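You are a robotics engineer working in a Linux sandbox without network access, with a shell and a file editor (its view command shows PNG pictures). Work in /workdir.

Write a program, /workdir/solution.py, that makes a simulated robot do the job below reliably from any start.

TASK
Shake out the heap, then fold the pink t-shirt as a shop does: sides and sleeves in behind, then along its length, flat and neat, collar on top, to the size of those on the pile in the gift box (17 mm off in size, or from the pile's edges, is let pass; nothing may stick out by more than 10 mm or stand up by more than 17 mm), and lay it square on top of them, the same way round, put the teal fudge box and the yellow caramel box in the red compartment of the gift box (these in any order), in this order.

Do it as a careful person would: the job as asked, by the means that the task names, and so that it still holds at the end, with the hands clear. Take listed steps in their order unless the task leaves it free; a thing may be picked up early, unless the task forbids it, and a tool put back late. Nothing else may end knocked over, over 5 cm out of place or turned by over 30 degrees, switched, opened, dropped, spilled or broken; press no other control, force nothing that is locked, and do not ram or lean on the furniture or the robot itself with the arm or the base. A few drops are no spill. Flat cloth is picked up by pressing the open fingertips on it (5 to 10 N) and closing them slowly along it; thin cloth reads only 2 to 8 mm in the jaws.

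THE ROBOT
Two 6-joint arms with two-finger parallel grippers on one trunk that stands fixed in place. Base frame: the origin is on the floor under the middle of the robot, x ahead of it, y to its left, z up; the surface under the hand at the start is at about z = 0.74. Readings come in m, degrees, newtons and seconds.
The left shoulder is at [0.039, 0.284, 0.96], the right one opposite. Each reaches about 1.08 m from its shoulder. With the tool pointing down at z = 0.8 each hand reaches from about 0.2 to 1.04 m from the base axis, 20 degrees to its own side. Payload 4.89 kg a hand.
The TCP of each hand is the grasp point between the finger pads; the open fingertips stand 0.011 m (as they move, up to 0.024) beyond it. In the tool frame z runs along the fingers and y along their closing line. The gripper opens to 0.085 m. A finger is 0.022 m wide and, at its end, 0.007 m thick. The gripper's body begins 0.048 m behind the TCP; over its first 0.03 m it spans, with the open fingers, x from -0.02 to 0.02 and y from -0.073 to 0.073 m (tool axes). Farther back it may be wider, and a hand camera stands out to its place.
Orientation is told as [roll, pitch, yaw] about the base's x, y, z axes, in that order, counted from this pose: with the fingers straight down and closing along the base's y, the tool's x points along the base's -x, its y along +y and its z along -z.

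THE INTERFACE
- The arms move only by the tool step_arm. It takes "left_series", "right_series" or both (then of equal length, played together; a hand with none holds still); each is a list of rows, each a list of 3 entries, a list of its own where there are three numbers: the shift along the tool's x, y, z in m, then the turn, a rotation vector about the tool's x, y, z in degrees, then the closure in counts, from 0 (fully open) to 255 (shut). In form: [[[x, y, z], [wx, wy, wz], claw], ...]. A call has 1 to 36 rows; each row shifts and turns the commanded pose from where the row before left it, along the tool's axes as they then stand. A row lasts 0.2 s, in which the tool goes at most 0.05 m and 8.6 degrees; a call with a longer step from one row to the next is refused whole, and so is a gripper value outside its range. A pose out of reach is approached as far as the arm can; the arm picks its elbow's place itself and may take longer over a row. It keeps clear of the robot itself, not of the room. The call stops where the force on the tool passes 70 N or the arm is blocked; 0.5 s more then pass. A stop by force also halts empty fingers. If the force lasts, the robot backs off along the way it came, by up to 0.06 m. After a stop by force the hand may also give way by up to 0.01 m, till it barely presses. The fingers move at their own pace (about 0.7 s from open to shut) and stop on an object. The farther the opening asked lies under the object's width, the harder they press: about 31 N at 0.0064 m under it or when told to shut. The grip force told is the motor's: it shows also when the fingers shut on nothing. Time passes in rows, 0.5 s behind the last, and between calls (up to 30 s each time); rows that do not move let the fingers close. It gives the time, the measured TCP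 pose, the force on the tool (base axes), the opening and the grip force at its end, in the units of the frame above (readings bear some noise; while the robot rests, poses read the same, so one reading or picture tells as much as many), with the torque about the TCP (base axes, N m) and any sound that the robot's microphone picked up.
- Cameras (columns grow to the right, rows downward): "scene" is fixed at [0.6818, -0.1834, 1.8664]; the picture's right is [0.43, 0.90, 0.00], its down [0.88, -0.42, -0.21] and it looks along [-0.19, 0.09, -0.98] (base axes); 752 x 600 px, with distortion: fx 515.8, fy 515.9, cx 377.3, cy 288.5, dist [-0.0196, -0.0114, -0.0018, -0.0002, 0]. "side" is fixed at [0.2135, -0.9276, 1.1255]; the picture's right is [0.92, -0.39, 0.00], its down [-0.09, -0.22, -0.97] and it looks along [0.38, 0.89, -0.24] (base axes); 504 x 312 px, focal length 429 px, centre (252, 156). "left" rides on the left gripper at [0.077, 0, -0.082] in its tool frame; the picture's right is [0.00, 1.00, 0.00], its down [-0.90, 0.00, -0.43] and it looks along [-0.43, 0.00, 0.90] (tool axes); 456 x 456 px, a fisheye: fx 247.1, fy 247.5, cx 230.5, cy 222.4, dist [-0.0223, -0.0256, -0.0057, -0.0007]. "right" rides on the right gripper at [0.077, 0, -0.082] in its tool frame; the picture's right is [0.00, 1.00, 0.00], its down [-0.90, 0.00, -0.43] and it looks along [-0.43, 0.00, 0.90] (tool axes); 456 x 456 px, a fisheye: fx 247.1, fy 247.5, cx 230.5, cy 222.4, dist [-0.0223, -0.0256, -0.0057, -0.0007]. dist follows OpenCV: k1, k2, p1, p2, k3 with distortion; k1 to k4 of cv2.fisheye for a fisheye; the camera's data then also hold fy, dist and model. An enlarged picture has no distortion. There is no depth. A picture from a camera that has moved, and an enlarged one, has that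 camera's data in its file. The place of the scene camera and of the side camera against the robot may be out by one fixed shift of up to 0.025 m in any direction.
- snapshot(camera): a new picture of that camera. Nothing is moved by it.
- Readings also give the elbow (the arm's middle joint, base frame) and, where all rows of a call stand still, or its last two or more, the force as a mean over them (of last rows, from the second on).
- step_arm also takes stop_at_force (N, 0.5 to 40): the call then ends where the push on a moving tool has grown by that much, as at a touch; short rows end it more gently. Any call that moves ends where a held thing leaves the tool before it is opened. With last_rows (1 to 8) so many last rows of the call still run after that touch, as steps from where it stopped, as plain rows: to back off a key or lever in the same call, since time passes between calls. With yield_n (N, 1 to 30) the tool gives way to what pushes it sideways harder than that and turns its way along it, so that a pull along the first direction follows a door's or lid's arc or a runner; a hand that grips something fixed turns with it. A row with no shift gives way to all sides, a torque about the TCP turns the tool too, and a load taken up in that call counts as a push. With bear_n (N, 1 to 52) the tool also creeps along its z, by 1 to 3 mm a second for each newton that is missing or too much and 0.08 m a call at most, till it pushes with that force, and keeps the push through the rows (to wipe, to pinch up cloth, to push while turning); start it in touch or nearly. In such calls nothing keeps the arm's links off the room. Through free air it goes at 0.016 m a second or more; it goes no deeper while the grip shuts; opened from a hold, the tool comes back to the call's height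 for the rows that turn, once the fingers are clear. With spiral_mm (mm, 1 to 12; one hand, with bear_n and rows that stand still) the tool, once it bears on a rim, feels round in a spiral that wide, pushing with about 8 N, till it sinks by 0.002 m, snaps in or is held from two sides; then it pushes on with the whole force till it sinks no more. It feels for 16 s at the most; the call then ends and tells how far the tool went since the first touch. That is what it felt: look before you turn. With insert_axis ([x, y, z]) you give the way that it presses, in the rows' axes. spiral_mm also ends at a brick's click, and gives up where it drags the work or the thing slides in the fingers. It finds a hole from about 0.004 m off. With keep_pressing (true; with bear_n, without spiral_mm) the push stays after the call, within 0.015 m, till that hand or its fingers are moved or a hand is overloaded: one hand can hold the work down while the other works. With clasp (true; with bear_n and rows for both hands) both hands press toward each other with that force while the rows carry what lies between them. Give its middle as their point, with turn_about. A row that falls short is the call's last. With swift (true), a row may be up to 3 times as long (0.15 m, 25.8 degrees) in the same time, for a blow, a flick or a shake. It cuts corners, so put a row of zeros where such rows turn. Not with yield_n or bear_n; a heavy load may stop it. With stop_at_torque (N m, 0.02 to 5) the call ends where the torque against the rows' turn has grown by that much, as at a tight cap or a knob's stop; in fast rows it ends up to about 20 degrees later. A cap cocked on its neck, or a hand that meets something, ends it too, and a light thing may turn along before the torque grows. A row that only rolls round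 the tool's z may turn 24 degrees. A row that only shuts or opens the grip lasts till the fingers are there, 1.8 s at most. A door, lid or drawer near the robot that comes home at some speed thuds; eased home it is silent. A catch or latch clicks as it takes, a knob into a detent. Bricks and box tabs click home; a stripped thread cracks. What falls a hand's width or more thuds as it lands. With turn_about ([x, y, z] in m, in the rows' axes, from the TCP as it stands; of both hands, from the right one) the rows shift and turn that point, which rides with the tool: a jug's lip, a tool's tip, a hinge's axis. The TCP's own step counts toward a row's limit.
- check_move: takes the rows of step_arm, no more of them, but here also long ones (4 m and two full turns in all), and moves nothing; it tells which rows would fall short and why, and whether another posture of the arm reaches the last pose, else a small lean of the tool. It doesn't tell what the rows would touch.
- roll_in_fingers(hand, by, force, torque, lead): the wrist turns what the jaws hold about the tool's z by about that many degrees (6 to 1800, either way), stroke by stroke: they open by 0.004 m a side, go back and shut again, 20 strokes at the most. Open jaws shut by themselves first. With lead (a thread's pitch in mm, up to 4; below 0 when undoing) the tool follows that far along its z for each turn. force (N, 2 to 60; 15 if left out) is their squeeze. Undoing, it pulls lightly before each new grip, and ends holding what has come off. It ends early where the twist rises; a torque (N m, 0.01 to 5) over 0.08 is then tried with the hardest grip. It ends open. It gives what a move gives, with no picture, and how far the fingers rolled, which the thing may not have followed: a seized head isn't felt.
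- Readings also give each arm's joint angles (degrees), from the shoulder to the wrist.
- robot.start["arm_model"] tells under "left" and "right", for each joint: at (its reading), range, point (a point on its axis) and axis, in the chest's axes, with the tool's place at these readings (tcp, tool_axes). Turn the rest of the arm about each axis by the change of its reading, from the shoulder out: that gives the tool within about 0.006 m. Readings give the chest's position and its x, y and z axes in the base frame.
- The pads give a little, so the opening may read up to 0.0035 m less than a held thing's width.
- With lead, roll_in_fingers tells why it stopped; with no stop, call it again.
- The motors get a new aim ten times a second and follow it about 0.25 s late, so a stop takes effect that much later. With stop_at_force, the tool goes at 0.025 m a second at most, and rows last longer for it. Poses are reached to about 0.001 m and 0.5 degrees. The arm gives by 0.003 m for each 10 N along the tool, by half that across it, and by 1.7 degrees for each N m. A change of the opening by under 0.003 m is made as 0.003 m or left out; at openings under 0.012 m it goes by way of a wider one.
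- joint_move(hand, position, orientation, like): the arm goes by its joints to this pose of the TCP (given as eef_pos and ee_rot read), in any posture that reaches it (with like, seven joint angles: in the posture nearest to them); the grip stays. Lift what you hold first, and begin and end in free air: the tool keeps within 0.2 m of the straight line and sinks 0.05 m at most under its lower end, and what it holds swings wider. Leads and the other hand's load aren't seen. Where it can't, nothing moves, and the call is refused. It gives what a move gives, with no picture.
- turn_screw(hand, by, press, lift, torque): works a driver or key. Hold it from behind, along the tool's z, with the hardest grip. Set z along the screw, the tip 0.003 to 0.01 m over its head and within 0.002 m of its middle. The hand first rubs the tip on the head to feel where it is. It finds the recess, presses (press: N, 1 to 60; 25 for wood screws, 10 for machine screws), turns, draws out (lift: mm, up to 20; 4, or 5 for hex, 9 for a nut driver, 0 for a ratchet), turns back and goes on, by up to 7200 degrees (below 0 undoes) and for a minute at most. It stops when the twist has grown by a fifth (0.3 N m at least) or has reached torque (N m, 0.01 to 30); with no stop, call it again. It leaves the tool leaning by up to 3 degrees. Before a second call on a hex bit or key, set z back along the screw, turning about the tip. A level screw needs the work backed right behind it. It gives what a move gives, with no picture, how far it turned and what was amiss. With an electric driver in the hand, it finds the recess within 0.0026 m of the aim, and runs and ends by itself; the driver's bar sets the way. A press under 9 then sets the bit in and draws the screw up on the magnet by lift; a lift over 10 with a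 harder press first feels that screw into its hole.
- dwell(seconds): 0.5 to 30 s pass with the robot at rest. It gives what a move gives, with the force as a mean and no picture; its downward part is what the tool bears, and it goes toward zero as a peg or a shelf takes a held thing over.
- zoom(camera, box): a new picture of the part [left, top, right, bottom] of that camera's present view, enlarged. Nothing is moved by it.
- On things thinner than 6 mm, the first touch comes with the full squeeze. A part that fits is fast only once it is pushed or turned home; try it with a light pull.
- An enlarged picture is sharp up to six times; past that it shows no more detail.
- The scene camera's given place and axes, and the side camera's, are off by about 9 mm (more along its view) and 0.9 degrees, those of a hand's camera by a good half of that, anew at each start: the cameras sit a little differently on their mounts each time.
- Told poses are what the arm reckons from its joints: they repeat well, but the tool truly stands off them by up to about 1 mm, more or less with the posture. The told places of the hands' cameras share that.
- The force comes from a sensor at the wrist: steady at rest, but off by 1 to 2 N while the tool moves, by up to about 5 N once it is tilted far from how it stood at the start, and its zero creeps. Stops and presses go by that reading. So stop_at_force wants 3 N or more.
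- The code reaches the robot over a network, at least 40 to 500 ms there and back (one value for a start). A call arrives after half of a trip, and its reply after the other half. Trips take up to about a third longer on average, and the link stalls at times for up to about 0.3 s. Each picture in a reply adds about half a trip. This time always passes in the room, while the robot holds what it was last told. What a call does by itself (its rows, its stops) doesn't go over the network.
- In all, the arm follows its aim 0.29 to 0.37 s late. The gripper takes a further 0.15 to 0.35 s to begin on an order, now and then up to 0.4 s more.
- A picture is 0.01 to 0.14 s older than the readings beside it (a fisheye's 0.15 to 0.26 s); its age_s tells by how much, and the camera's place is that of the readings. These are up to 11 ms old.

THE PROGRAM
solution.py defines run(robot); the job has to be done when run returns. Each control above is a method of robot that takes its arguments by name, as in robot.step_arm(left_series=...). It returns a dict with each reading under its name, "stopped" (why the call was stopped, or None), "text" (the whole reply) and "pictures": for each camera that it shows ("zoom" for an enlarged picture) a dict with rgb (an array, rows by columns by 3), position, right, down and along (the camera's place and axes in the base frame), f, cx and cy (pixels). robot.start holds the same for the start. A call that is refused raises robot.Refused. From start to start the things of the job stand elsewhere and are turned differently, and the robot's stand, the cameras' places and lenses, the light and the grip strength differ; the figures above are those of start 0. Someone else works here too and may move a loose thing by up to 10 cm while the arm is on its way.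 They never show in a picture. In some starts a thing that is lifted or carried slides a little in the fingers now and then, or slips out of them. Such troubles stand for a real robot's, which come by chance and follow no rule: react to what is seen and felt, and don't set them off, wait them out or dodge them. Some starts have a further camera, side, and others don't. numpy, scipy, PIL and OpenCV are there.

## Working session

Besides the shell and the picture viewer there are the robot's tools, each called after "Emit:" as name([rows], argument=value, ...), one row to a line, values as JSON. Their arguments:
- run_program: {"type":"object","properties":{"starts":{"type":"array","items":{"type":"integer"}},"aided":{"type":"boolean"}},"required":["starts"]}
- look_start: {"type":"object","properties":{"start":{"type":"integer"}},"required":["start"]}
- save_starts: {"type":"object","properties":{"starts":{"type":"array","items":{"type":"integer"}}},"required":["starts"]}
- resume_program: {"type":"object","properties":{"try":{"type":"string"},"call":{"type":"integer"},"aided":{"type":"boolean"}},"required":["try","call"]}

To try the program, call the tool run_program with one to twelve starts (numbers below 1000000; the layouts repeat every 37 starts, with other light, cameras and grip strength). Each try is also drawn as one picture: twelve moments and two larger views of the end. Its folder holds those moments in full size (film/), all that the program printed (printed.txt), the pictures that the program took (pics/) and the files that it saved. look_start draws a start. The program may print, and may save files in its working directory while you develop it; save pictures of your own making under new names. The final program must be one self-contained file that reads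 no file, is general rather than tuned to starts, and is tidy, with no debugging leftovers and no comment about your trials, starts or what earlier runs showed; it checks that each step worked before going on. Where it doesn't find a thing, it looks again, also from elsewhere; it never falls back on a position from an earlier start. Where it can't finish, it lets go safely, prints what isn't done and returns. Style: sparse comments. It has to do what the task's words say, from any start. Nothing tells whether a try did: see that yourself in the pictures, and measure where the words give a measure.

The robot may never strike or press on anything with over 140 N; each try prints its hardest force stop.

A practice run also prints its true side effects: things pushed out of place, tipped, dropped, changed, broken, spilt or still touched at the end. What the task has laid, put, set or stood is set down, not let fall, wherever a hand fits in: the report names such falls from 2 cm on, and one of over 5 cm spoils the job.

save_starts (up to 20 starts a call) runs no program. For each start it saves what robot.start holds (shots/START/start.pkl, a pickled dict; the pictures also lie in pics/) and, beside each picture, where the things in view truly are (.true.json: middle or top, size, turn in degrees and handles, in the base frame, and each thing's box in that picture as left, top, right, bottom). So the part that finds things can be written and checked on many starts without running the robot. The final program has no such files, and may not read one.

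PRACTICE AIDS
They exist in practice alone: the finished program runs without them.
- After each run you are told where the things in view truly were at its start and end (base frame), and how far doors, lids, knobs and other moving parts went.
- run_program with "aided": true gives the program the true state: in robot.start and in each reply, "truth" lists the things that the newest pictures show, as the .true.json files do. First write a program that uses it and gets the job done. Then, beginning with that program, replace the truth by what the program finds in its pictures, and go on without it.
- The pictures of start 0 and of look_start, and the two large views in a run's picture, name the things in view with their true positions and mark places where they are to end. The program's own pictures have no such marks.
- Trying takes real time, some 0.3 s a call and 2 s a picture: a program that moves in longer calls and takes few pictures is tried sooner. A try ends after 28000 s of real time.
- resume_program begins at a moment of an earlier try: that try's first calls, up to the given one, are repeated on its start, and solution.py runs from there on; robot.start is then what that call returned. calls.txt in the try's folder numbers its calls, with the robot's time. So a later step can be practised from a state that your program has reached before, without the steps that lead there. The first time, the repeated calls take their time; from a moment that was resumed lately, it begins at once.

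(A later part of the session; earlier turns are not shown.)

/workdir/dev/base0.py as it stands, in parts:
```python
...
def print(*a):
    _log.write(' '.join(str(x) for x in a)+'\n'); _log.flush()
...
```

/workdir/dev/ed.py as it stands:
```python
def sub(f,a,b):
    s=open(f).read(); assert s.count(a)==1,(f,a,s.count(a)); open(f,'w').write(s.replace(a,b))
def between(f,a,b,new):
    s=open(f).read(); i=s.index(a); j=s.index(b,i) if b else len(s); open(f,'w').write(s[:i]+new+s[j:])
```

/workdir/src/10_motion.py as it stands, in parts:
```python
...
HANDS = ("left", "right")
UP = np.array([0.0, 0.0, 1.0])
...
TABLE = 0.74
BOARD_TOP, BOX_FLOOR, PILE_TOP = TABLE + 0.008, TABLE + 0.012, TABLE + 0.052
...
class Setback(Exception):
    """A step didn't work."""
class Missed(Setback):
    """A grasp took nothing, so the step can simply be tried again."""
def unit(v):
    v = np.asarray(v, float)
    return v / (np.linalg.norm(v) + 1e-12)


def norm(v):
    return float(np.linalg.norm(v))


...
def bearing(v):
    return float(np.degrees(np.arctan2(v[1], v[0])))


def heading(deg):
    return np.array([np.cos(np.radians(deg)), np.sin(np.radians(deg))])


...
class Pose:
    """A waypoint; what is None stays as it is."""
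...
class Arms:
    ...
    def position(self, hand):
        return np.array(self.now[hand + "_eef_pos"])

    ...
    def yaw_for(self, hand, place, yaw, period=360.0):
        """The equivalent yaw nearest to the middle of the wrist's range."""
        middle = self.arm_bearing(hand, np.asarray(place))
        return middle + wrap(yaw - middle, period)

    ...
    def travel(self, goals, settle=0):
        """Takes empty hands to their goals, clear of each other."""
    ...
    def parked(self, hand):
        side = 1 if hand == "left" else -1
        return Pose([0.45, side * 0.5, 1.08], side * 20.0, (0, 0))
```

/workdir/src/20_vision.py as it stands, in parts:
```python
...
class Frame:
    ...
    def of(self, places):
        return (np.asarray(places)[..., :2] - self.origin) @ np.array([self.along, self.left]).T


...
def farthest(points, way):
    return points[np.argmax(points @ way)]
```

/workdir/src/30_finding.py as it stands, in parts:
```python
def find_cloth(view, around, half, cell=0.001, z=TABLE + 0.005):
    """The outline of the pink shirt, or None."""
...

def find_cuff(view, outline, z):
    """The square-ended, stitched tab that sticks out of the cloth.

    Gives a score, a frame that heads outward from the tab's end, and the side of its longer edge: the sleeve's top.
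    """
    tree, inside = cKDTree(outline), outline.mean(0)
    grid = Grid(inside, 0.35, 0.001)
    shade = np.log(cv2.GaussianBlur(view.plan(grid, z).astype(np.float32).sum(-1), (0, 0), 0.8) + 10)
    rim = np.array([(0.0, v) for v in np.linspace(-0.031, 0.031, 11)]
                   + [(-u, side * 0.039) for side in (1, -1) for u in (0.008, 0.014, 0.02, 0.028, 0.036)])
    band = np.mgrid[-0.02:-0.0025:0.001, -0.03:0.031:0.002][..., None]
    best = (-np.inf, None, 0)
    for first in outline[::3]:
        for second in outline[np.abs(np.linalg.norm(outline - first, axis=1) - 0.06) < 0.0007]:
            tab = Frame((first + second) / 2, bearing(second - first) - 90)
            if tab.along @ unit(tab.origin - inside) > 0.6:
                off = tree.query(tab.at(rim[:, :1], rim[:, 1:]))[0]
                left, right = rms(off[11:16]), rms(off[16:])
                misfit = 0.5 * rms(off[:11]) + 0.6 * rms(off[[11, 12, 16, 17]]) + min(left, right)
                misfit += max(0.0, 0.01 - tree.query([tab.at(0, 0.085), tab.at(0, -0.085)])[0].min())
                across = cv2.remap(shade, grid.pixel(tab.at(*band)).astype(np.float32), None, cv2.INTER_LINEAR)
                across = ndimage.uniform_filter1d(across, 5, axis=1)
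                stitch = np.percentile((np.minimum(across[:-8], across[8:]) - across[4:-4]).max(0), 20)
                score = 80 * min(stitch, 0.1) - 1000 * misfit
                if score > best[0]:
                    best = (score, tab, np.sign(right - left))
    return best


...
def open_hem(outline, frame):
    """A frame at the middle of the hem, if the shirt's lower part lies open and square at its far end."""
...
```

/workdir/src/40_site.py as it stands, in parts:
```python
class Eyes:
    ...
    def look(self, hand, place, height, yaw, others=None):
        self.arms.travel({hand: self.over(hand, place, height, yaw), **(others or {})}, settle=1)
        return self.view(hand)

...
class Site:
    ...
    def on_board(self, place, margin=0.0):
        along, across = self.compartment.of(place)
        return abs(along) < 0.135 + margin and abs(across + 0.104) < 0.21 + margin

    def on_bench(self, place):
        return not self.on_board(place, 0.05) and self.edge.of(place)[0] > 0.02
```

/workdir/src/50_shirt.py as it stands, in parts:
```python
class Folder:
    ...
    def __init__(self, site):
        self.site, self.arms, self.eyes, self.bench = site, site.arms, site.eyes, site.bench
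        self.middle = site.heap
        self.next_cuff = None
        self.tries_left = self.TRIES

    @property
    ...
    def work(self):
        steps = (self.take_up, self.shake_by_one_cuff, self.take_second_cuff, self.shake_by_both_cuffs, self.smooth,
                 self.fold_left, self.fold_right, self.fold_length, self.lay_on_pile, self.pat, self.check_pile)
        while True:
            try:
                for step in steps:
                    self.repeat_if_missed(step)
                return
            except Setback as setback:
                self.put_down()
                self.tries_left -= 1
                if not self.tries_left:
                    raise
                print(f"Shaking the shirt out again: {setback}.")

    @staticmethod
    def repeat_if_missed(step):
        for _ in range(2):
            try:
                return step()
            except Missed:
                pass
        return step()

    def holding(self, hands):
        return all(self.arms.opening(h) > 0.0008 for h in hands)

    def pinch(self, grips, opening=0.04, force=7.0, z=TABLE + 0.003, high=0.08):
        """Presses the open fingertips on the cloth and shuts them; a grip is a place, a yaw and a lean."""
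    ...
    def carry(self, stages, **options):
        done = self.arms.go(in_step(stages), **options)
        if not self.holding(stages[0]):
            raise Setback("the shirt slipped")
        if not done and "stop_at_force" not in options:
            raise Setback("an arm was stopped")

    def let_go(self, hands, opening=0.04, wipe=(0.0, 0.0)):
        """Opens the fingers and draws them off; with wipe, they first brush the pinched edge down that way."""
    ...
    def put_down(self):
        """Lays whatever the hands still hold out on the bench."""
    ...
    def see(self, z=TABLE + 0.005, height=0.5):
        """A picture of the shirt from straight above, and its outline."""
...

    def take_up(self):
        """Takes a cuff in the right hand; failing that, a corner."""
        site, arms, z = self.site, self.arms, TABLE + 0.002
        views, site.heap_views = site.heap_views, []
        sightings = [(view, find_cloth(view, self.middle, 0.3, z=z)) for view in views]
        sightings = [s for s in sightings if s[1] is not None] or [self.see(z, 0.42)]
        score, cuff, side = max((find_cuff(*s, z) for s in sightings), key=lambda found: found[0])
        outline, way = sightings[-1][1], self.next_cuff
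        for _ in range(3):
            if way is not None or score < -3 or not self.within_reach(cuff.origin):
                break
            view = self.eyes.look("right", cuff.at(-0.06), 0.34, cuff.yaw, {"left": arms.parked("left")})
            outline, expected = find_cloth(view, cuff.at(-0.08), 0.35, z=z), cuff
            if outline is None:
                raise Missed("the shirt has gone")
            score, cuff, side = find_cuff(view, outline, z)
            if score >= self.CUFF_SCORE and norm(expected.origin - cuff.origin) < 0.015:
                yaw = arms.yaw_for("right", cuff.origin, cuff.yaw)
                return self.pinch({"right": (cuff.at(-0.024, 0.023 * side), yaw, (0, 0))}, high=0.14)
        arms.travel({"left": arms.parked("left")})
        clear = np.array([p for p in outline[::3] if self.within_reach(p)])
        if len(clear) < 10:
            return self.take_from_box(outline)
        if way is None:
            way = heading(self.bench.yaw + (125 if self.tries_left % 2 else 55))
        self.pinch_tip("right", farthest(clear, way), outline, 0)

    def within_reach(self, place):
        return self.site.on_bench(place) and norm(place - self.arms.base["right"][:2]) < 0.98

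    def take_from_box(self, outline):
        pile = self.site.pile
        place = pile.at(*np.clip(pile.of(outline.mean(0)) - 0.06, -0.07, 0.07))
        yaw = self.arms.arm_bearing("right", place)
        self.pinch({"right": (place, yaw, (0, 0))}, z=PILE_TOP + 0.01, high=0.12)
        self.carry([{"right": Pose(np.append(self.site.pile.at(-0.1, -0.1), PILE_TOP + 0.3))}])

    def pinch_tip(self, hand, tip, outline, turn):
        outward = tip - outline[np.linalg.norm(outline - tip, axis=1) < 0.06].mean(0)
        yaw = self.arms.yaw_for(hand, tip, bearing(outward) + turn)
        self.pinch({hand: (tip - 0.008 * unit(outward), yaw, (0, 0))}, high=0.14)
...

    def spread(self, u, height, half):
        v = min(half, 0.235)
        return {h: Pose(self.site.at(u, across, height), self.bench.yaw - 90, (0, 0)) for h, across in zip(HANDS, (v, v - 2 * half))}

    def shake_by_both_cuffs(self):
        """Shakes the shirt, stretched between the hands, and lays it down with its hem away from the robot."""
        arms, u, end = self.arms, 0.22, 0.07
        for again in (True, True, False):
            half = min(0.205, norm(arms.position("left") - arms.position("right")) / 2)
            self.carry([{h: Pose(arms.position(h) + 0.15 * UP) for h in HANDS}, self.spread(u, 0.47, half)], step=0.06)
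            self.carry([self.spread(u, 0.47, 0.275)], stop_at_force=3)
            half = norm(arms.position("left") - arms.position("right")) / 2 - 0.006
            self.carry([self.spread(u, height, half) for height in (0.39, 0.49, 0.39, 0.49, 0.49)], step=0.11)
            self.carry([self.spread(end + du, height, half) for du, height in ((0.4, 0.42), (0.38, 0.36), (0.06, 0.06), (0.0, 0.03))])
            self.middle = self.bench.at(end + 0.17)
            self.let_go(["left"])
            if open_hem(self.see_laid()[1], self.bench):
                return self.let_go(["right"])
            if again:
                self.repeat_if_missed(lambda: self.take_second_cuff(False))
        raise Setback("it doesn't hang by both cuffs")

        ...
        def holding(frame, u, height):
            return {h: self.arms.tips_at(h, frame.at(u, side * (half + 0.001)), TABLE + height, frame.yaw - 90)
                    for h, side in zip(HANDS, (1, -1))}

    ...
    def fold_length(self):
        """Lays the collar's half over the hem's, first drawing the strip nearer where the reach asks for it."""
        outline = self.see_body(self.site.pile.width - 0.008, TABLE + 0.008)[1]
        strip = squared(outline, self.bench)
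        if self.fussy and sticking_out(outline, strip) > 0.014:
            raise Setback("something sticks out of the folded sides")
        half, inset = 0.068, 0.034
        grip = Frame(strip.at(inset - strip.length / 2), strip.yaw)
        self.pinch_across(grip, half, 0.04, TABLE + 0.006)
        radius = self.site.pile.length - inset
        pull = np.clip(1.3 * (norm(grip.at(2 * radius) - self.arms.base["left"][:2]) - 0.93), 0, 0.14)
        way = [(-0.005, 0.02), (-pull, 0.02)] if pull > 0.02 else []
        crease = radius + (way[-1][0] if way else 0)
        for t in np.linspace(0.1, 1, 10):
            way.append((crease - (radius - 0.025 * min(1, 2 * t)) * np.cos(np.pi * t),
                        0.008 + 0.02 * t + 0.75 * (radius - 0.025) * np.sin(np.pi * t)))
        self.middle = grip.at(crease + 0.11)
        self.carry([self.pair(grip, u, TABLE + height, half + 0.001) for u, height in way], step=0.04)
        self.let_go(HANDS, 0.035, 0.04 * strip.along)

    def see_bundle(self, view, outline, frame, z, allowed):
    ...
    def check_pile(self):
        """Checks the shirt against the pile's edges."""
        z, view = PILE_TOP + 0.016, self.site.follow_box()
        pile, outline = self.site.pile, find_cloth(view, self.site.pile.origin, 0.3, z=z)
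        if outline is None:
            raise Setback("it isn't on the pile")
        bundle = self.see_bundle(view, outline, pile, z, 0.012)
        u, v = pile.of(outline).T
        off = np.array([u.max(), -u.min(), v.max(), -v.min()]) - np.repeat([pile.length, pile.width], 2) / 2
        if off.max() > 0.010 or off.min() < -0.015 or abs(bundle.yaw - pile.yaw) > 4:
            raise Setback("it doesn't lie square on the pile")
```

View /workdir/dev/v.jpg

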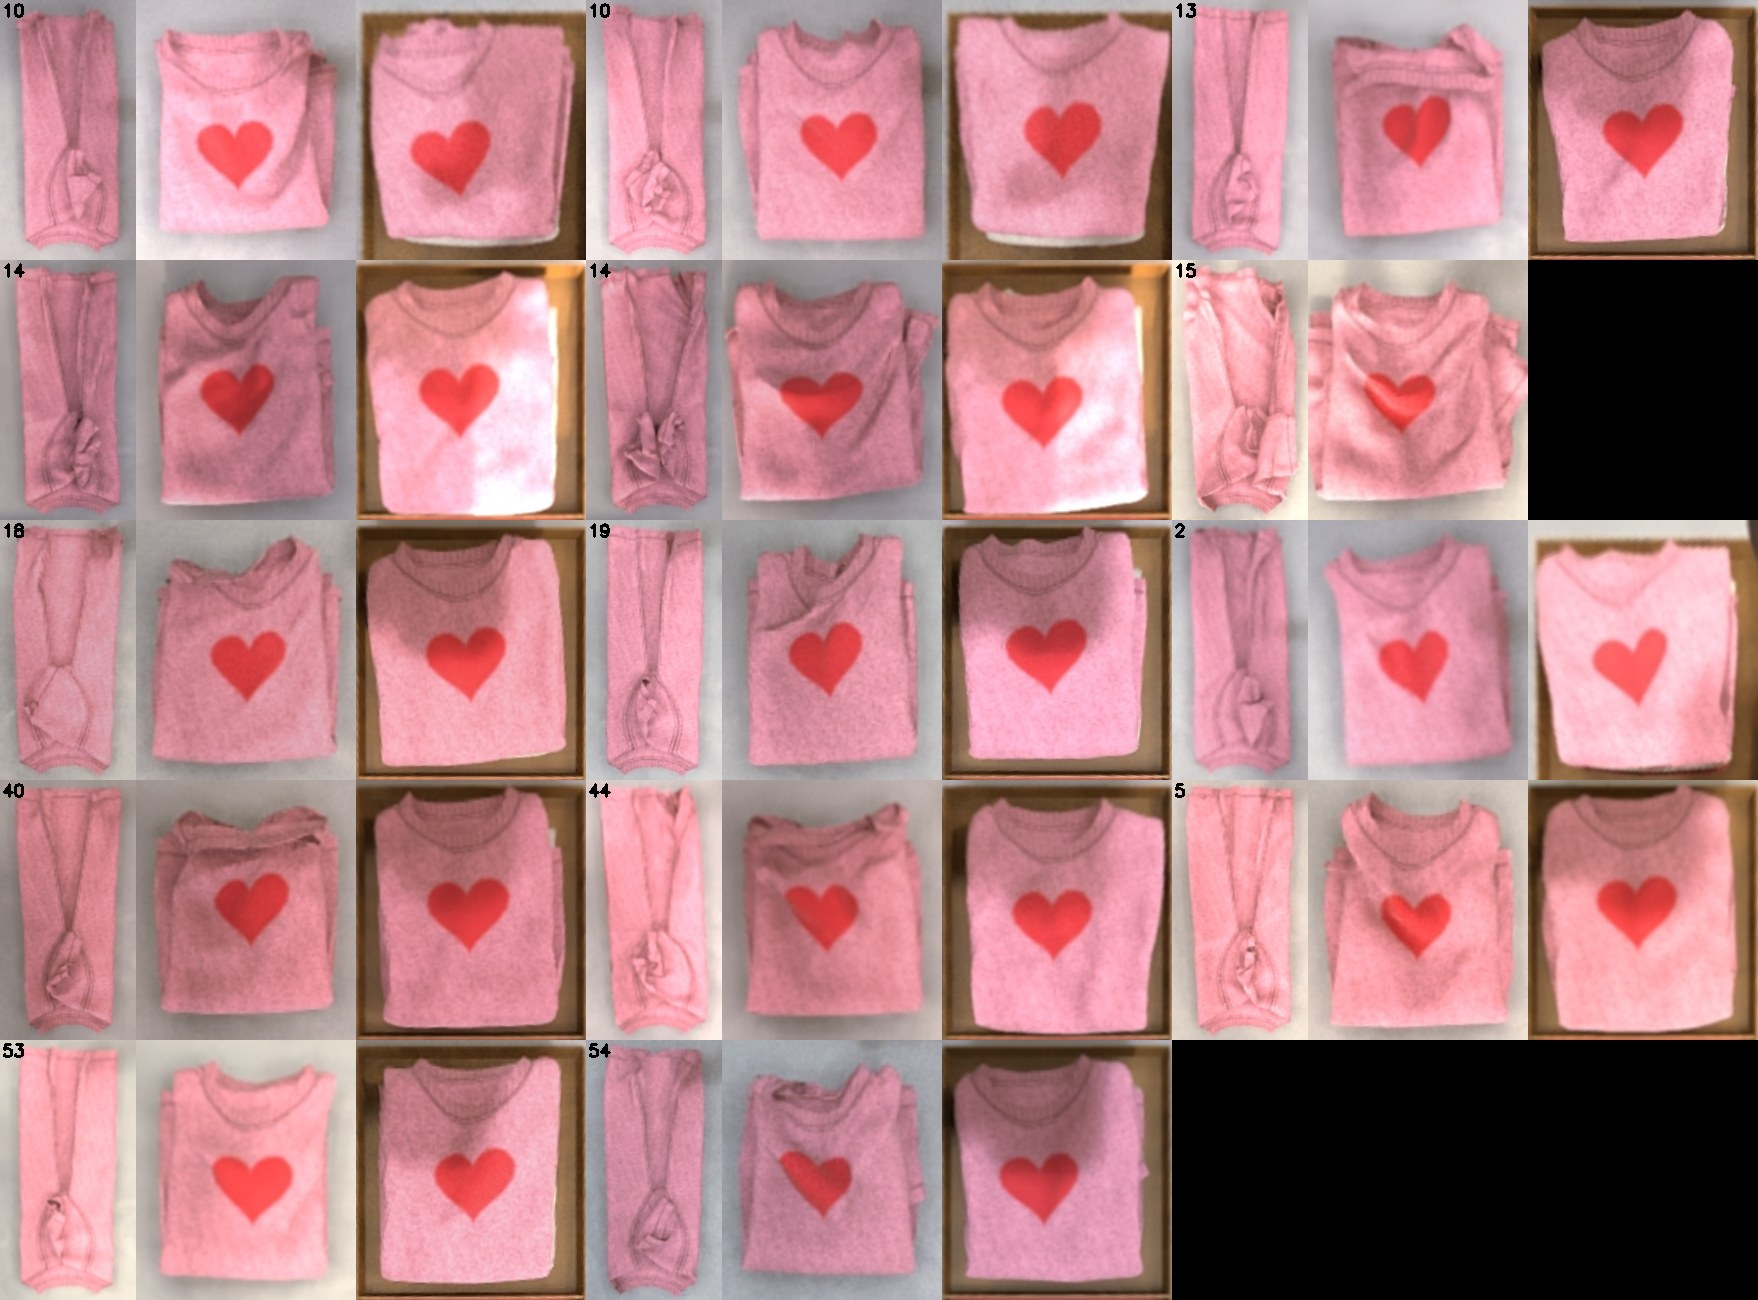

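```bash
cd /workdir && cat > dev/flow.py <<'E'
"""flow.py RUN..: the sequence of setbacks of each try"""
import sys,glob,re
for r in sys.argv[1:]:
  for d in sorted(glob.glob(f'/workdir/runs/{r}_start*')):
    out=[];step=''
    for l in open(d+'/log.txt'):
        if l.startswith('STEP'): step=l.split()[1]; out+=['LAY'] if step=='lay_on_pile' else []
        if l.startswith('SETBACK'):
            m=l.split(None,2)[2].strip()
            for k,s in (('face up','UP'),('both cuffs','nohang'),('other cuff','nocuff'),('lie flat','flat'),('slipped','slip'),('nothing','miss'),('rolled','roll'),('hem','hem'),('square','SQ'),('to size','SIZE'),('neatly','NEAT'),('sticks out','stick'),('get to','noreach')):
                if k in m: m=s
            out.append(m+('@'+step[:9] if m in('miss','flat','slip','noreach') else ''))
    print(d.split('/')[-1],' '.join(out))
E
python3 dev/flow.py 027 032
```

```text
027_start0 LAY
027_start1 LAY
027_start11 LAY
027_start12 miss@fold_leng stick nocuff
027_start16 LAY SIZE
027_start17 miss@fold_left miss@fold_left LAY SIZE
027_start3 LAY NEAT
027_start4 LAY
027_start6 slip@shake_by_ LAY NEAT
027_start7 LAY SIZE nocuff
027_start8 LAY SQ
027_start9 LAY SQ nocuff
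032_start10 LAY SIZE nocuff nocuff nocuff LAY SIZE
032_start13 LAY the fingers didn't keep hold of it
032_start14 LAY NEAT nocuff nocuff UP LAY SQ
032_start15 miss@take_up miss@take_up miss@take_up nocuff nocuff UP LAY SIZE nocuff nocuff
032_start18 LAY SQ nocuff nocuff nocuff nocuff nocuff
032_start19 LAY
032_start2 LAY SIZE miss@take_from miss@take_from nocuff nocuff nocuff nocuff UP
032_start40 LAY
032_start44 LAY SIZE nocuff nocuff UP nocuff
032_start5 LAY SIZE nocuff nocuff UP
032_start53 LAY
032_start54 LAY
```

```bash
cd /workdir && for d in runs/027_start* runs/032_start*; do echo "$d $(awk '/^STEP shake_by_both/{exit} /^CUFF/{printf "%s/%s ", $2, $NF} /^STEP take_second/{printf "| "}' $d/log.txt)"; done; grep -E "^(STEP|CUFF|SETB)" runs/032_start18/log.txt | sed -n '18,80p' | cut -c1-70 | awk '{printf "%s; ", $0} END{print ""}' | sed 's/size 0.0000 x 0.0000//g; s/call //g; s/STEP //g'
```

```text
runs/027_start0 -0.7/-1.0 0.3/-1.0 1.5/-1.0 | 1.2/1.0 
runs/027_start1 1.6/-1.0 1.9/-1.0 1.5/-1.0 | -7.0/-1.0 
runs/027_start11 0.6/-1.0 0.8/-1.0 1.1/-1.0 | 2.8/-1.0 
runs/027_start12 2.5/-1.0 2.7/-1.0 1.6/-1.0 | 2.2/1.0 
runs/027_start16 4.3/-1.0 4.7/-1.0 3.0/-1.0 | 0.0/1.0 
runs/027_start17 -1.8/-1.0 -0.4/-1.0 0.5/-1.0 | -0.4/1.0 
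runs/027_start3 2.6/-1.0 1.6/-1.0 0.8/-1.0 | -0.0/1.0 
runs/027_start4 1.9/-1.0 1.8/-1.0 1.6/-1.0 | -0.3/1.0 
runs/027_start6 2.6/-1.0 2.5/-1.0 1.5/-1.0 | -0.4/1.0 
runs/027_start7 2.6/-1.0 1.6/-1.0 1.7/-1.0 | 0.0/1.0 
runs/027_start8 -1.2/-1.0 -0.0/-1.0 2.2/-1.0 | 0.6/-1.0 
runs/027_start9 1.2/-1.0 0.3/-1.0 1.8/-1.0 | 0.7/1.0 
runs/032_start10 4.1/-1.0 3.6/-1.0 3.1/-1.0 | -3.2/1.0 
runs/032_start13 -1.1/-1.0 -0.1/-1.0 -0.0/-1.0 | 1.3/-1.0 
runs/032_start14 2.7/-1.0 3.6/-1.0 2.4/-1.0 | -2.1/-1.0 
runs/032_start15 -0.2/-1.0 1.4/-1.0 -4.5/-1.0 -6.5/1.0 -4.7/1.0 | -7.3/-1.0 -8.0/-1.0 | -9.9/1.0 
runs/032_start18 2.5/-1.0 3.2/-1.0 2.1/-1.0 | -1.1/1.0 
runs/032_start19 2.6/-1.0 2.8/-1.0 2.4/-1.0 | 0.7/1.0 
runs/032_start2 0.8/-1.0 0.4/-1.0 1.0/-1.0 | -0.6/1.0 
runs/032_start40 2.8/-1.0 2.9/-1.0 2.1/-1.0 | 0.5/1.0 
runs/032_start44 1.3/-1.0 1.6/-1.0 1.6/-1.0 | -0.8/1.0 
runs/032_start5 2.8/-1.0 2.4/-1.0 2.0/-1.0 | 0.5/1.0 
runs/032_start53 0.3/-1.0 0.7/-1.0 2.3/-1.0 | -6.9/1.0 
runs/032_start54 2.7/-1.0 3.5/-1.0 4.7/-1.0 | -8.1/-1.0 
take_up 91; CUFF -9.7 (0.7459,0.2092) yaw -6.8  -1.0; take_from_box 94; shake_by_one_cuff 98; take_second_cuff 100; CUFF -6.2 (0.5990,-0.1255) yaw -257.4  -1.0; SETBACK Setback its other cuff isn't to be seen; put_down 102; take_up 104; CUFF -8.8 (0.6515,-0.1490) yaw 31.3  1.0; shake_by_one_cuff 112; take_second_cuff 114; CUFF -10.9 (0.5115,0.0215) yaw -208.7  -1.0; shake_by_both_cuffs 119; take_second_cuff 127; CUFF -0.7 (0.6645,-0.2667) yaw -81.3  1.0; SETBACK Setback its other cuff isn't to be seen; put_down 129; take_up 131; CUFF 0.2 (0.6685,-0.2677) yaw -79.4  1.0; CUFF 1.9 (0.6663,-0.2680) yaw -78.5  1.0; shake_by_one_cuff 138; take_second_cuff 140; CUFF -10.7 (0.6585,-0.1220) yaw 16.3  -1.0; shake_by_both_cuffs 145; take_second_cuff 153; CUFF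 -7.3 (0.5795,-0.1247) yaw 43.6  -1.0; SETBACK Setback its other cuff isn't to be seen; put_down 155; take_up 157; CUFF -7.9 (0.5765,-0.1257) yaw 44.3  -1.0; shake_by_one_cuff 165; take_second_cuff 167; CUFF -7.3 (0.5755,-0.4130) yaw -40.3  -1.0; shake_by_both_cuffs 172; take_second_cuff 180; CUFF -6.0 (0.5035,-0.3707) yaw -43.6  -1.0; SETBACK Setback its other cuff isn't to be seen; put_down 182; take_up 184; CUFF -2.4 (0.5235,-0.3652) yaw -33.4  -1.0; CUFF 1.2 (0.5227,-0.3661) yaw -34.2  -1.0; shake_by_one_cuff 191; take_second_cuff 193; CUFF -10.3 (0.5730,-0.4240) yaw -45.0  -1.0; shake_by_both_cuffs 198; take_second_cuff 206; CUFF -9.4 (0.4605,-0.3547) yaw -65.6  -1.0; SETBACK Setback its other cuff isn't to be seen; put_down 208; 
```

```bash
cd /workdir && grep -v "^ *$" runs/032_start15/log.txt | sed -n '1,75p' | cut -c1-220 | grep -n -A14 "STEP take_up" | head -60; cat dev/all.py
```

```text
34:STEP take_up call 15
35-CUFF -0.2 (1.1139,-0.3196) yaw 27.8 size 0.0000 x 0.0000 -1.0
36-CUFF 1.4 (1.1124,-0.3181) yaw 29.1 size 0.0000 x 0.0000 -1.0
37-[16] step_arm n=7 {'swift': True} wall 35 t=20.8
38-     left [0.4504, 0.5007, 1.0783] [-0.2, -0.3, 19.7] [0.8, -0.2, 0.3] 0.0853 0.0
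39-[17] step_arm n=9 {'swift': True} wall 38 t=23.5
40-     right [1.0246, -0.2846, 0.912] [-19.2, 5.6, 113.6] [-0.2, -1.4, 0.2] 0.0396 0.1
41-[18] step_arm n=5 {} wall 47 t=25.3
42-     right [1.0268, -0.283, 0.7741] [-16.7, 5.1, 114.1] [-0.6, -1.1, 4.0] 0.0396 0.3
43-    T [[0.976, -0.445, 0.741], [0.988, -0.373, 0.741], [1.101, -0.347, 0.741], [0.904, -0.399, 0.741]] [1.041, -0.293, 0.744] 0.21 0.833
44-[19] step_arm n=1 {'bear_n': 7.0} wall 63 t=26.8
45-     right [1.0274, -0.2822, 0.7711] [-16.7, 5.1, 114.1] [-0.6, -0.9, 1.6] 0.0 23.2
46-    T [[0.976, -0.445, 0.742], [0.991, -0.371, 0.741], [1.104, -0.347, 0.741], [0.904, -0.397, 0.741]] [1.052, -0.291, 0.743] 0.21 0.834
47-[20] step_arm n=1 {} wall 80 t=28.4
48-     right [1.0281, -0.2831, 0.7729] [-16.7, 5.2, 114.1] [-0.3, -0.5, 3.6] 0.04 0.0
--
54:STEP take_up call 21
55-[22] step_arm n=9 {'swift': True} wall 100 t=32.3
56-     left [0.72, 0.2768, 1.0407] [-0.1, 0.2, 0.0] [0.3, 0.2, 0.0] 0.0853 0.1
57-     right [0.8999, -0.3803, 1.0784] [0.1, -1.8, 0.2] [-0.6, -0.3, 0.8] 0.0853 0.1
58-[23] snapshot n=0 {'camera': 'right'} wall 102 t=None
59-SEEN [ 0.31  -0.325] [ 0.554 -0.134] body (1.1051,-0.3597) yaw 7.6 size 0.2341 x 0.1488 lop 0.028
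60-CUFF -4.5 (1.0999,-0.3171) yaw 36.9 size 0.0000 x 0.0000 -1.0
61-[24] step_arm n=6 {'swift': True} wall 107 t=35.5
62-     left [0.451, 0.5004, 1.0791] [0.1, -0.1, 19.6] [0.5, -0.2, -0.2] 0.0853 0.0
63-[25] step_arm n=8 {'swift': True} wall 109 t=37.9
64-     right [1.0218, -0.2893, 0.9121] [-19.1, 1.9, 103.6] [-1.2, -0.6, -0.2] 0.0403 0.0
65-[26] step_arm n=5 {} wall 118 t=39.7
66-     right [1.0238, -0.2902, 0.7739] [-16.1, 2.1, 104.1] [-1.5, -0.2, 5.9] 0.0403 0.6
67-    T [[0.976, -0.446, 0.741], [0.988, -0.373, 0.741], [1.1, -0.348, 0.741], [0.9, -0.406, 0.741]] [1.035, -0.296, 0.744] 0.21 0.831
68-[27] step_arm n=1 {'bear_n': 7.0} wall 138 t=41.6
"""all.py RUN_startN [h] [cols]: every plan of one try"""
import sys,glob,cv2,numpy as np
rows=[]; h=int(sys.argv[2]) if len(sys.argv)>2 else 200; c=int(sys.argv[3]) if len(sys.argv)>3 else 9
for run in sys.argv[1].split(','):
    ims=[]
    for f in sorted(glob.glob(f'/workdir/runs/{run}/plan_*.png')):
        im=cv2.resize(cv2.imread(f),(h,h),interpolation=cv2.INTER_AREA); cv2.putText(im,f[-7:-4],(2,14),0,0.5,(0,0,0),1); ims.append(im)
    ims+=[np.zeros((h,h,3),np.uint8)]*(-len(ims)%c); rows+=[np.hstack(ims[i:i+c]) for i in range(0,len(ims),c)]
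cv2.imwrite('/workdir/dev/v.jpg',np.vstack(rows),[1,85])
```

```bash
cd /workdir && python3 dev/all.py 032_start15 230 8 && grep -n -E "^(STEP|SETB|GRIPS|STYLE|SEEN)" runs/032_start15/log.txt | cut -c1-150 | sed -n '1,60p' | awk -F: '{printf "%s; ", $2} END{print ""}' | sed 's/STEP //g; s/call //g'
```

```text
STYLE 0.405 bench [ 0.568 -0.143] 0; take_up 15; SETBACK Missed the fingers closed on nothing; take_up 21; SEEN [ 0.31  -0.325] [ 0.554 -0.134] body (1.1051,-0.3597) yaw 7.6 size 0.2341 x 0.1488 lop 0.028; SETBACK Missed the fingers closed on nothing; take_up 29; SEEN [ 0.309 -0.323] [ 0.558 -0.131] body (1.0970,-0.3769) yaw -4.5 size 0.2171 x 0.1623 lop 0.036; SETBACK Missed the fingers closed on nothing; put_down 37; take_up 37; SEEN [ 0.31 -0.32] [ 0.561 -0.131] body (1.1096,-0.3556) yaw 7.0 size 0.2372 x 0.1474 lop 0.022; shake_by_one_cuff 43; take_second_cuff 45; SETBACK Setback its other cuff isn't to be seen; put_down 47; take_up 49; SEEN [ 0.121 -0.321] [ 0.321 -0.054] body (0.8724,-0.3375) yaw 2.5 size 0.1792 x 0.1696 lop 0.035; shake_by_one_cuff 57; take_second_cuff 59; shake_by_both_cuffs 64; take_second_cuff 72; SETBACK Setback its other cuff isn't to be seen; put_down 74; take_up 76; SEEN [ 0.052 -0.305] [0.359 0.232] body (0.8603,-0.0888) yaw 21.6 size 0.3526 x 0.3709 lop 0.117; shake_by_one_cuff 83; take_second_cuff 85; shake_by_both_cuffs 90; smooth 100; SEEN [ 0.045 -0.254] [0.362 0.239] body (0.9208,-0.1417) yaw 0.9 size 0.3069 x 0.3195 lop 0.006; fold_left 108; SEEN [-0.001 -0.226] [0.428 0.251] body (0.9732,-0.1436) yaw -1.4 size 0.4048 x 0.3129 lop 0.004; SETBACK Setback it lies face up; put_down 114; take_up 114; SEEN [ 0.    -0.227] [0.431 0.252] body (0.9732,-0.1402) yaw -0.2 size 0.4046 x 0.3156 lop 0.005; shake_by_one_cuff 120; take_second_cuff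 122; shake_by_both_cuffs 127; take_second_cuff 135; smooth 150; SEEN [ 0.053 -0.247] [0.39  0.208] body (0.9444,-0.1422) yaw 6.4 size 0.3468 x 0.3029 lop 0.021; fold_left 158; SEEN [ 0.007 -0.214] [0.431 0.224] body (0.9933,-0.1494) yaw 3.4 size 0.4214 x 0.3077 lop 0.017; GRIPS {'left'; fold_right 170; SEEN [ 0.015 -0.204] [0.447 0.077] body (1.0001,-0.1871) yaw 1.0 size 0.4173 x 0.2379 lop 0.035; GRIPS {'left'; fold_length 178; SEEN [ 0.013 -0.128] [0.448 0.076] body (1.0079,-0.1597) yaw 3.9 size 0.4294 x 0.1914 lop 0.028; lay_on_pile 186; SEEN [ 0.106 -0.142] [0.323 0.09 ] body (0.8804,-0.1745) yaw -5.2 size 0.2103 x 0.1848 lop 0.017; SETBACK Setback it isn't folded to size; put_down 190; take_up 190; SEEN [ 0.103 -0.146] [0.328 0.094] body (0.8851,-0.1748) yaw -5.2 size 0.2183 x 0.1957 lop 0.019; shake_by_one_cuff 196; take_second_cuff 198; SETBACK Setback its other cuff isn't to be seen; 
```

View /workdir/dev/v.jpg

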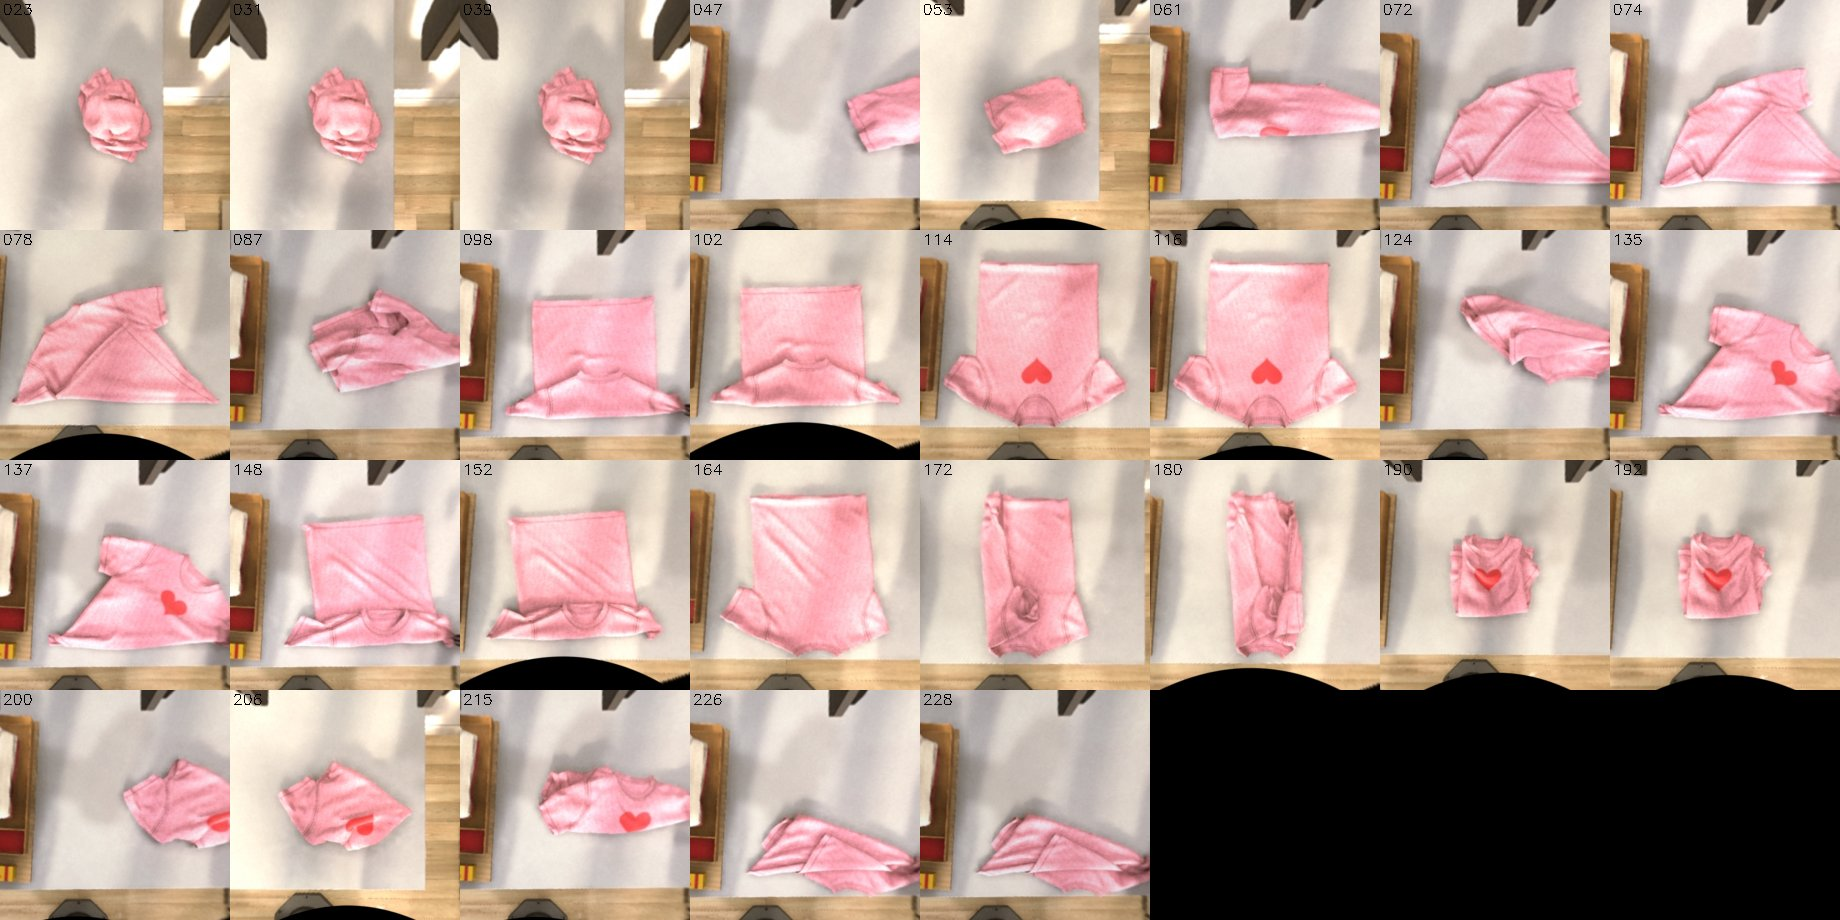

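```bash
cd /workdir && cat dev/ed.py && python3 - <<'E'
exec(open('dev/ed.py').read())
f='src/50_shirt.py'
sub(f,'''        self.next_cuff = None
        self.tries_left = self.TRIES
''','''        self.next_cuff, self.has_cuff = None, False
        self.tries_left, self.misses = self.TRIES, 0
''')
sub(f,"self.take_up, self.shake_by_one_cuff, self.take_second_cuff,","self.take_up, self.shake_by_one_cuff,")
between(f,"    @staticmethod\n    def repeat_if_missed","    def holding(self, hands)",'''    def repeat_if_missed(self, step):
        for self.misses in range(3):
            try:
                return step()
            except Missed:
                if self.misses == 2:
                    raise

''')
between(f,"    def take_up(self)","    def spread(self",'''    def take_up(self):
        """Takes a cuff in the right hand; failing that, a corner."""
        site, arms, z = self.site, self.arms, TABLE + 0.002
        views, site.heap_views = site.heap_views, []
        sightings = [(view, find_cloth(view, self.middle, 0.3, z=z)) for view in views]
        sightings = [s for s in sightings if s[1] is not None] or [self.see(z, 0.42)]
        score, cuff, side = max((find_cuff(*s, z) for s in sightings), key=lambda found: found[0])
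        outline, way = sightings[-1][1], self.next_cuff
        self.has_cuff = way is not None
        for _ in range(3):
            if way is not None or score < -3 or not self.within_reach(cuff.origin):
                break
            view = self.eyes.look("right", cuff.at(-0.06), 0.34, cuff.yaw, {"left": arms.parked("left")})
            outline, expected = find_cloth(view, cuff.at(-0.08), 0.35, z=z), cuff
            if outline is None:
                raise Missed("the shirt has gone")
            score, cuff, side = find_cuff(view, outline, z)
            if score >= self.CUFF_SCORE and norm(expected.origin - cuff.origin) < 0.015:
                self.has_cuff, yaw = True, arms.yaw_for("right", cuff.origin, cuff.yaw)
                return self.pinch({"right": (cuff.at(-0.024, 0.023 * side), yaw, (0, 0))}, high=0.14)
        arms.travel({"left": arms.parked("left")})
        middle, clear = outline.mean(0), np.array([p for p in outline[::3] if self.within_reach(p)])
        if site.on_board(middle) and len(clear) < 30:
            self.take_from_box(middle)
            raise Missed("it lay in the gift box")
        if len(clear) < 10 or not self.misses and way is None and score >= -3 and site.on_bench(middle):
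            self.draw_nearer(middle)
            raise Missed("its cuff was out of reach")
        if way is None:
            way = heading(self.bench.yaw + (125 if self.tries_left % 2 else 55))
        self.pinch_tip("right", farthest(clear, way), outline, 0)

    def within_reach(self, place):
        return self.site.on_bench(place) and norm(place - self.arms.base["right"][:2]) < 0.98

    def draw_nearer(self, middle):
        """Slides the heap toward the bench."""
        arms, base = self.arms, self.arms.base["right"][:2]
        place = base + unit(middle - base) * min(norm(middle - base), 1.02)
        shift = 0.16 * unit(self.bench.at(0.1) - place)
        self.pinch({"right": (place, bearing(place - base), (0, 0))}, z=TABLE + 0.025, high=0.12)
        self.carry([{"right": Pose(arms.position("right") + np.append(shift, 0.005))}], step=0.03)
        self.let_go(["right"])
        self.middle = middle + shift

    def take_from_box(self, middle):
        """Moves the shirt from the pile back to the bench, by its collar if the arm gets to that."""
        pile, base = self.site.pile, self.arms.base["left"][:2]
        u, v = np.clip(pile.of(middle), -0.07, 0.07)
        places = [pile.at(np.clip(u + du, -0.09, 0.095), v) for du in (0.095, 0.05, 0.0, -0.07)][self.misses:]
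        place = next((p for p in places if norm(p - base) < 1.0), places[-1])
        self.pinch({"left": (place, bearing(place - base), (0, 0))}, z=PILE_TOP + 0.01, high=0.12)
        self.put_down()

    def pinch_tip(self, hand, tip, outline, turn):
        outward = tip - outline[np.linalg.norm(outline - tip, axis=1) < 0.06].mean(0)
        yaw = self.arms.yaw_for(hand, tip, bearing(outward) + turn)
        self.pinch({hand: (tip - (0.008 + 0.01 * self.misses) * unit(outward), yaw, (0, 0))}, high=0.14)

    def shake_by_one_cuff(self):
        """Shakes the shirt and lays it across the bench, turned one way after another until the other cuff shows."""
        at, u = self.site.at, 0.25
        self.next_cuff, top = None, at(u, 0.03, 0.62)
        for turn in (-90, 90, 0) if self.has_cuff else (-90,):
            way = [Pose(self.arms.position("right") + rise * UP) for rise in (0.025, 0.2)] + [Pose(top, self.bench.yaw + turn, (0, 0))]
            way += [Pose(top - 0.1 * UP), Pose(top)] * 3 + [Pose(), Pose()]
            self.carry([{"right": pose} for pose in way], step=0.101, turn=14.0)
            self.middle = self.bench.at(u - 0.03)
            self.carry([{"right": Pose(at(*place))} for place in
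                        ((u, 0.16, 0.6), (u - 0.01, 0.13, 0.48), (u - 0.06, -0.25, 0.08), (u - 0.06, -0.31, 0.05))])
            view, outline = self.see_laid()
            if self.take_second_cuff(view, outline):
                return
        away = np.linalg.norm(outline - self.arms.position("right")[:2], axis=1)
        if away.max() < 0.4:
            raise Setback("it doesn't open out")
        self.pinch_tip("left", outline[np.argmax(away)], outline, 180)

    def see_laid(self):
        """The left hand's picture and outline of the shirt, while the right still holds it."""
        place = self.middle + 0.14 * self.bench.left - 0.04 * self.bench.along
        view = self.eyes.look("left", place, 0.4, self.bench.yaw)
        outline = find_cloth(view, self.middle, 0.4, z=TABLE + 0.01)
        if outline is None:
            raise Setback("the shirt isn't where it was laid")
        return view, outline

    def take_second_cuff(self, view, outline, leeway=0.0):
        """Takes the cuff far from the right hand in the left, if it shows."""
        arms, held = self.arms, self.arms.position("right")[:2]
        score, cuff, _ = find_cuff(view, outline, TABLE + 0.01, lambda place: norm(place - held) > 0.38)
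        if score < self.CUFF_SCORE - leeway:
            return False
        top = np.sign(cuff.left @ (cuff.origin - held))
        self.pinch({"left": (cuff.at(-0.008, 0.012 * top), arms.yaw_for("left", cuff.origin, cuff.yaw + 180), (0, 0))})
        return True

''')
sub(f,'''        v = min(half, 0.235)
        return {h: Pose(self.site.at(u, across, height), self.bench.yaw - 90, (0, 0)) for h, across in zip(HANDS, (v, v - 2 * half))}
''','''        v = min(half, 0.235)
        return {"left": Pose(self.site.at(u, v, height), self.bench.yaw - 90, (0, 0)),
                "right": Pose(self.site.at(u, v - 2 * half, height), None, (0, 0))}
''')
sub(f,'''            if open_hem(self.see_laid()[1], self.bench):
                return self.let_go(["right"])
            if again:
                self.repeat_if_missed(lambda: self.take_second_cuff(False))
''','''            view, outline = self.see_laid()
            if open_hem(outline, self.bench):
                return self.let_go(["right"])
            if not (again and self.has_cuff and self.take_second_cuff(view, outline, 2.0)):
                break
''')
sub(f,'''        arms, u, end = self.arms, 0.22, 0.07
''','''        arms, u, end = self.arms, 0.22, 0.07
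        if self.misses:
            raise Setback("its other cuff was missed")
''')
sub(f,"        self.let_go(HANDS, 0.035, 0.04 * strip.along)\n","        self.let_go(HANDS, 0.035)\n")
sub(f,"off.max() > 0.010 or off.min() < -0.015 or abs(bundle.yaw - pile.yaw) > 4","off.max() > 0.013 or off.min() < -0.014 or abs(bundle.yaw - pile.yaw) > 5")
f='src/30_finding.py'
sub(f,"def find_cuff(view, outline, z):","def find_cuff(view, outline, z, wanted=lambda place: True):")
sub(f,"if tab.along @ unit(tab.origin - inside) > 0.6:","if tab.along @ unit(tab.origin - inside) > 0.6 and wanted(tab.origin):")
E
sed -n '/def shake_by_both_cuffs/,/def smooth/p' src/50_shirt.py
```

```text
def sub(f,a,b):
    s=open(f).read(); assert s.count(a)==1,(f,a,s.count(a)); open(f,'w').write(s.replace(a,b))
def between(f,a,b,new):
    s=open(f).read(); i=s.index(a); j=s.index(b,i) if b else len(s); open(f,'w').write(s[:i]+new+s[j:])
    def shake_by_both_cuffs(self):
        """Shakes the shirt, stretched between the hands, and lays it down with its hem away from the robot."""
        arms, u, end = self.arms, 0.22, 0.07
        if self.misses:
            raise Setback("its other cuff was missed")
        for again in (True, True, False):
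            half = min(0.205, norm(arms.position("left") - arms.position("right")) / 2)
            self.carry([{h: Pose(arms.position(h) + 0.15 * UP) for h in HANDS}, self.spread(u, 0.47, half)], step=0.06)
            self.carry([self.spread(u, 0.47, 0.275)], stop_at_force=3)
            half = norm(arms.position("left") - arms.position("right")) / 2 - 0.006
            self.carry([self.spread(u, height, half) for height in (0.39, 0.49, 0.39, 0.49, 0.49)], step=0.11)
            self.carry([self.spread(end + du, height, half) for du, height in ((0.4, 0.42), (0.38, 0.36), (0.06, 0.06), (0.0, 0.03))])
            self.middle = self.bench.at(end + 0.17)
            self.let_go(["left"])
            view, outline = self.see_laid()
            if open_hem(outline, self.bench):
                return self.let_go(["right"])
            if not (again and self.has_cuff and self.take_second_cuff(view, outline, 2.0)):
                break
        raise Setback("it doesn't hang by both cuffs")

    def smooth(self):
```

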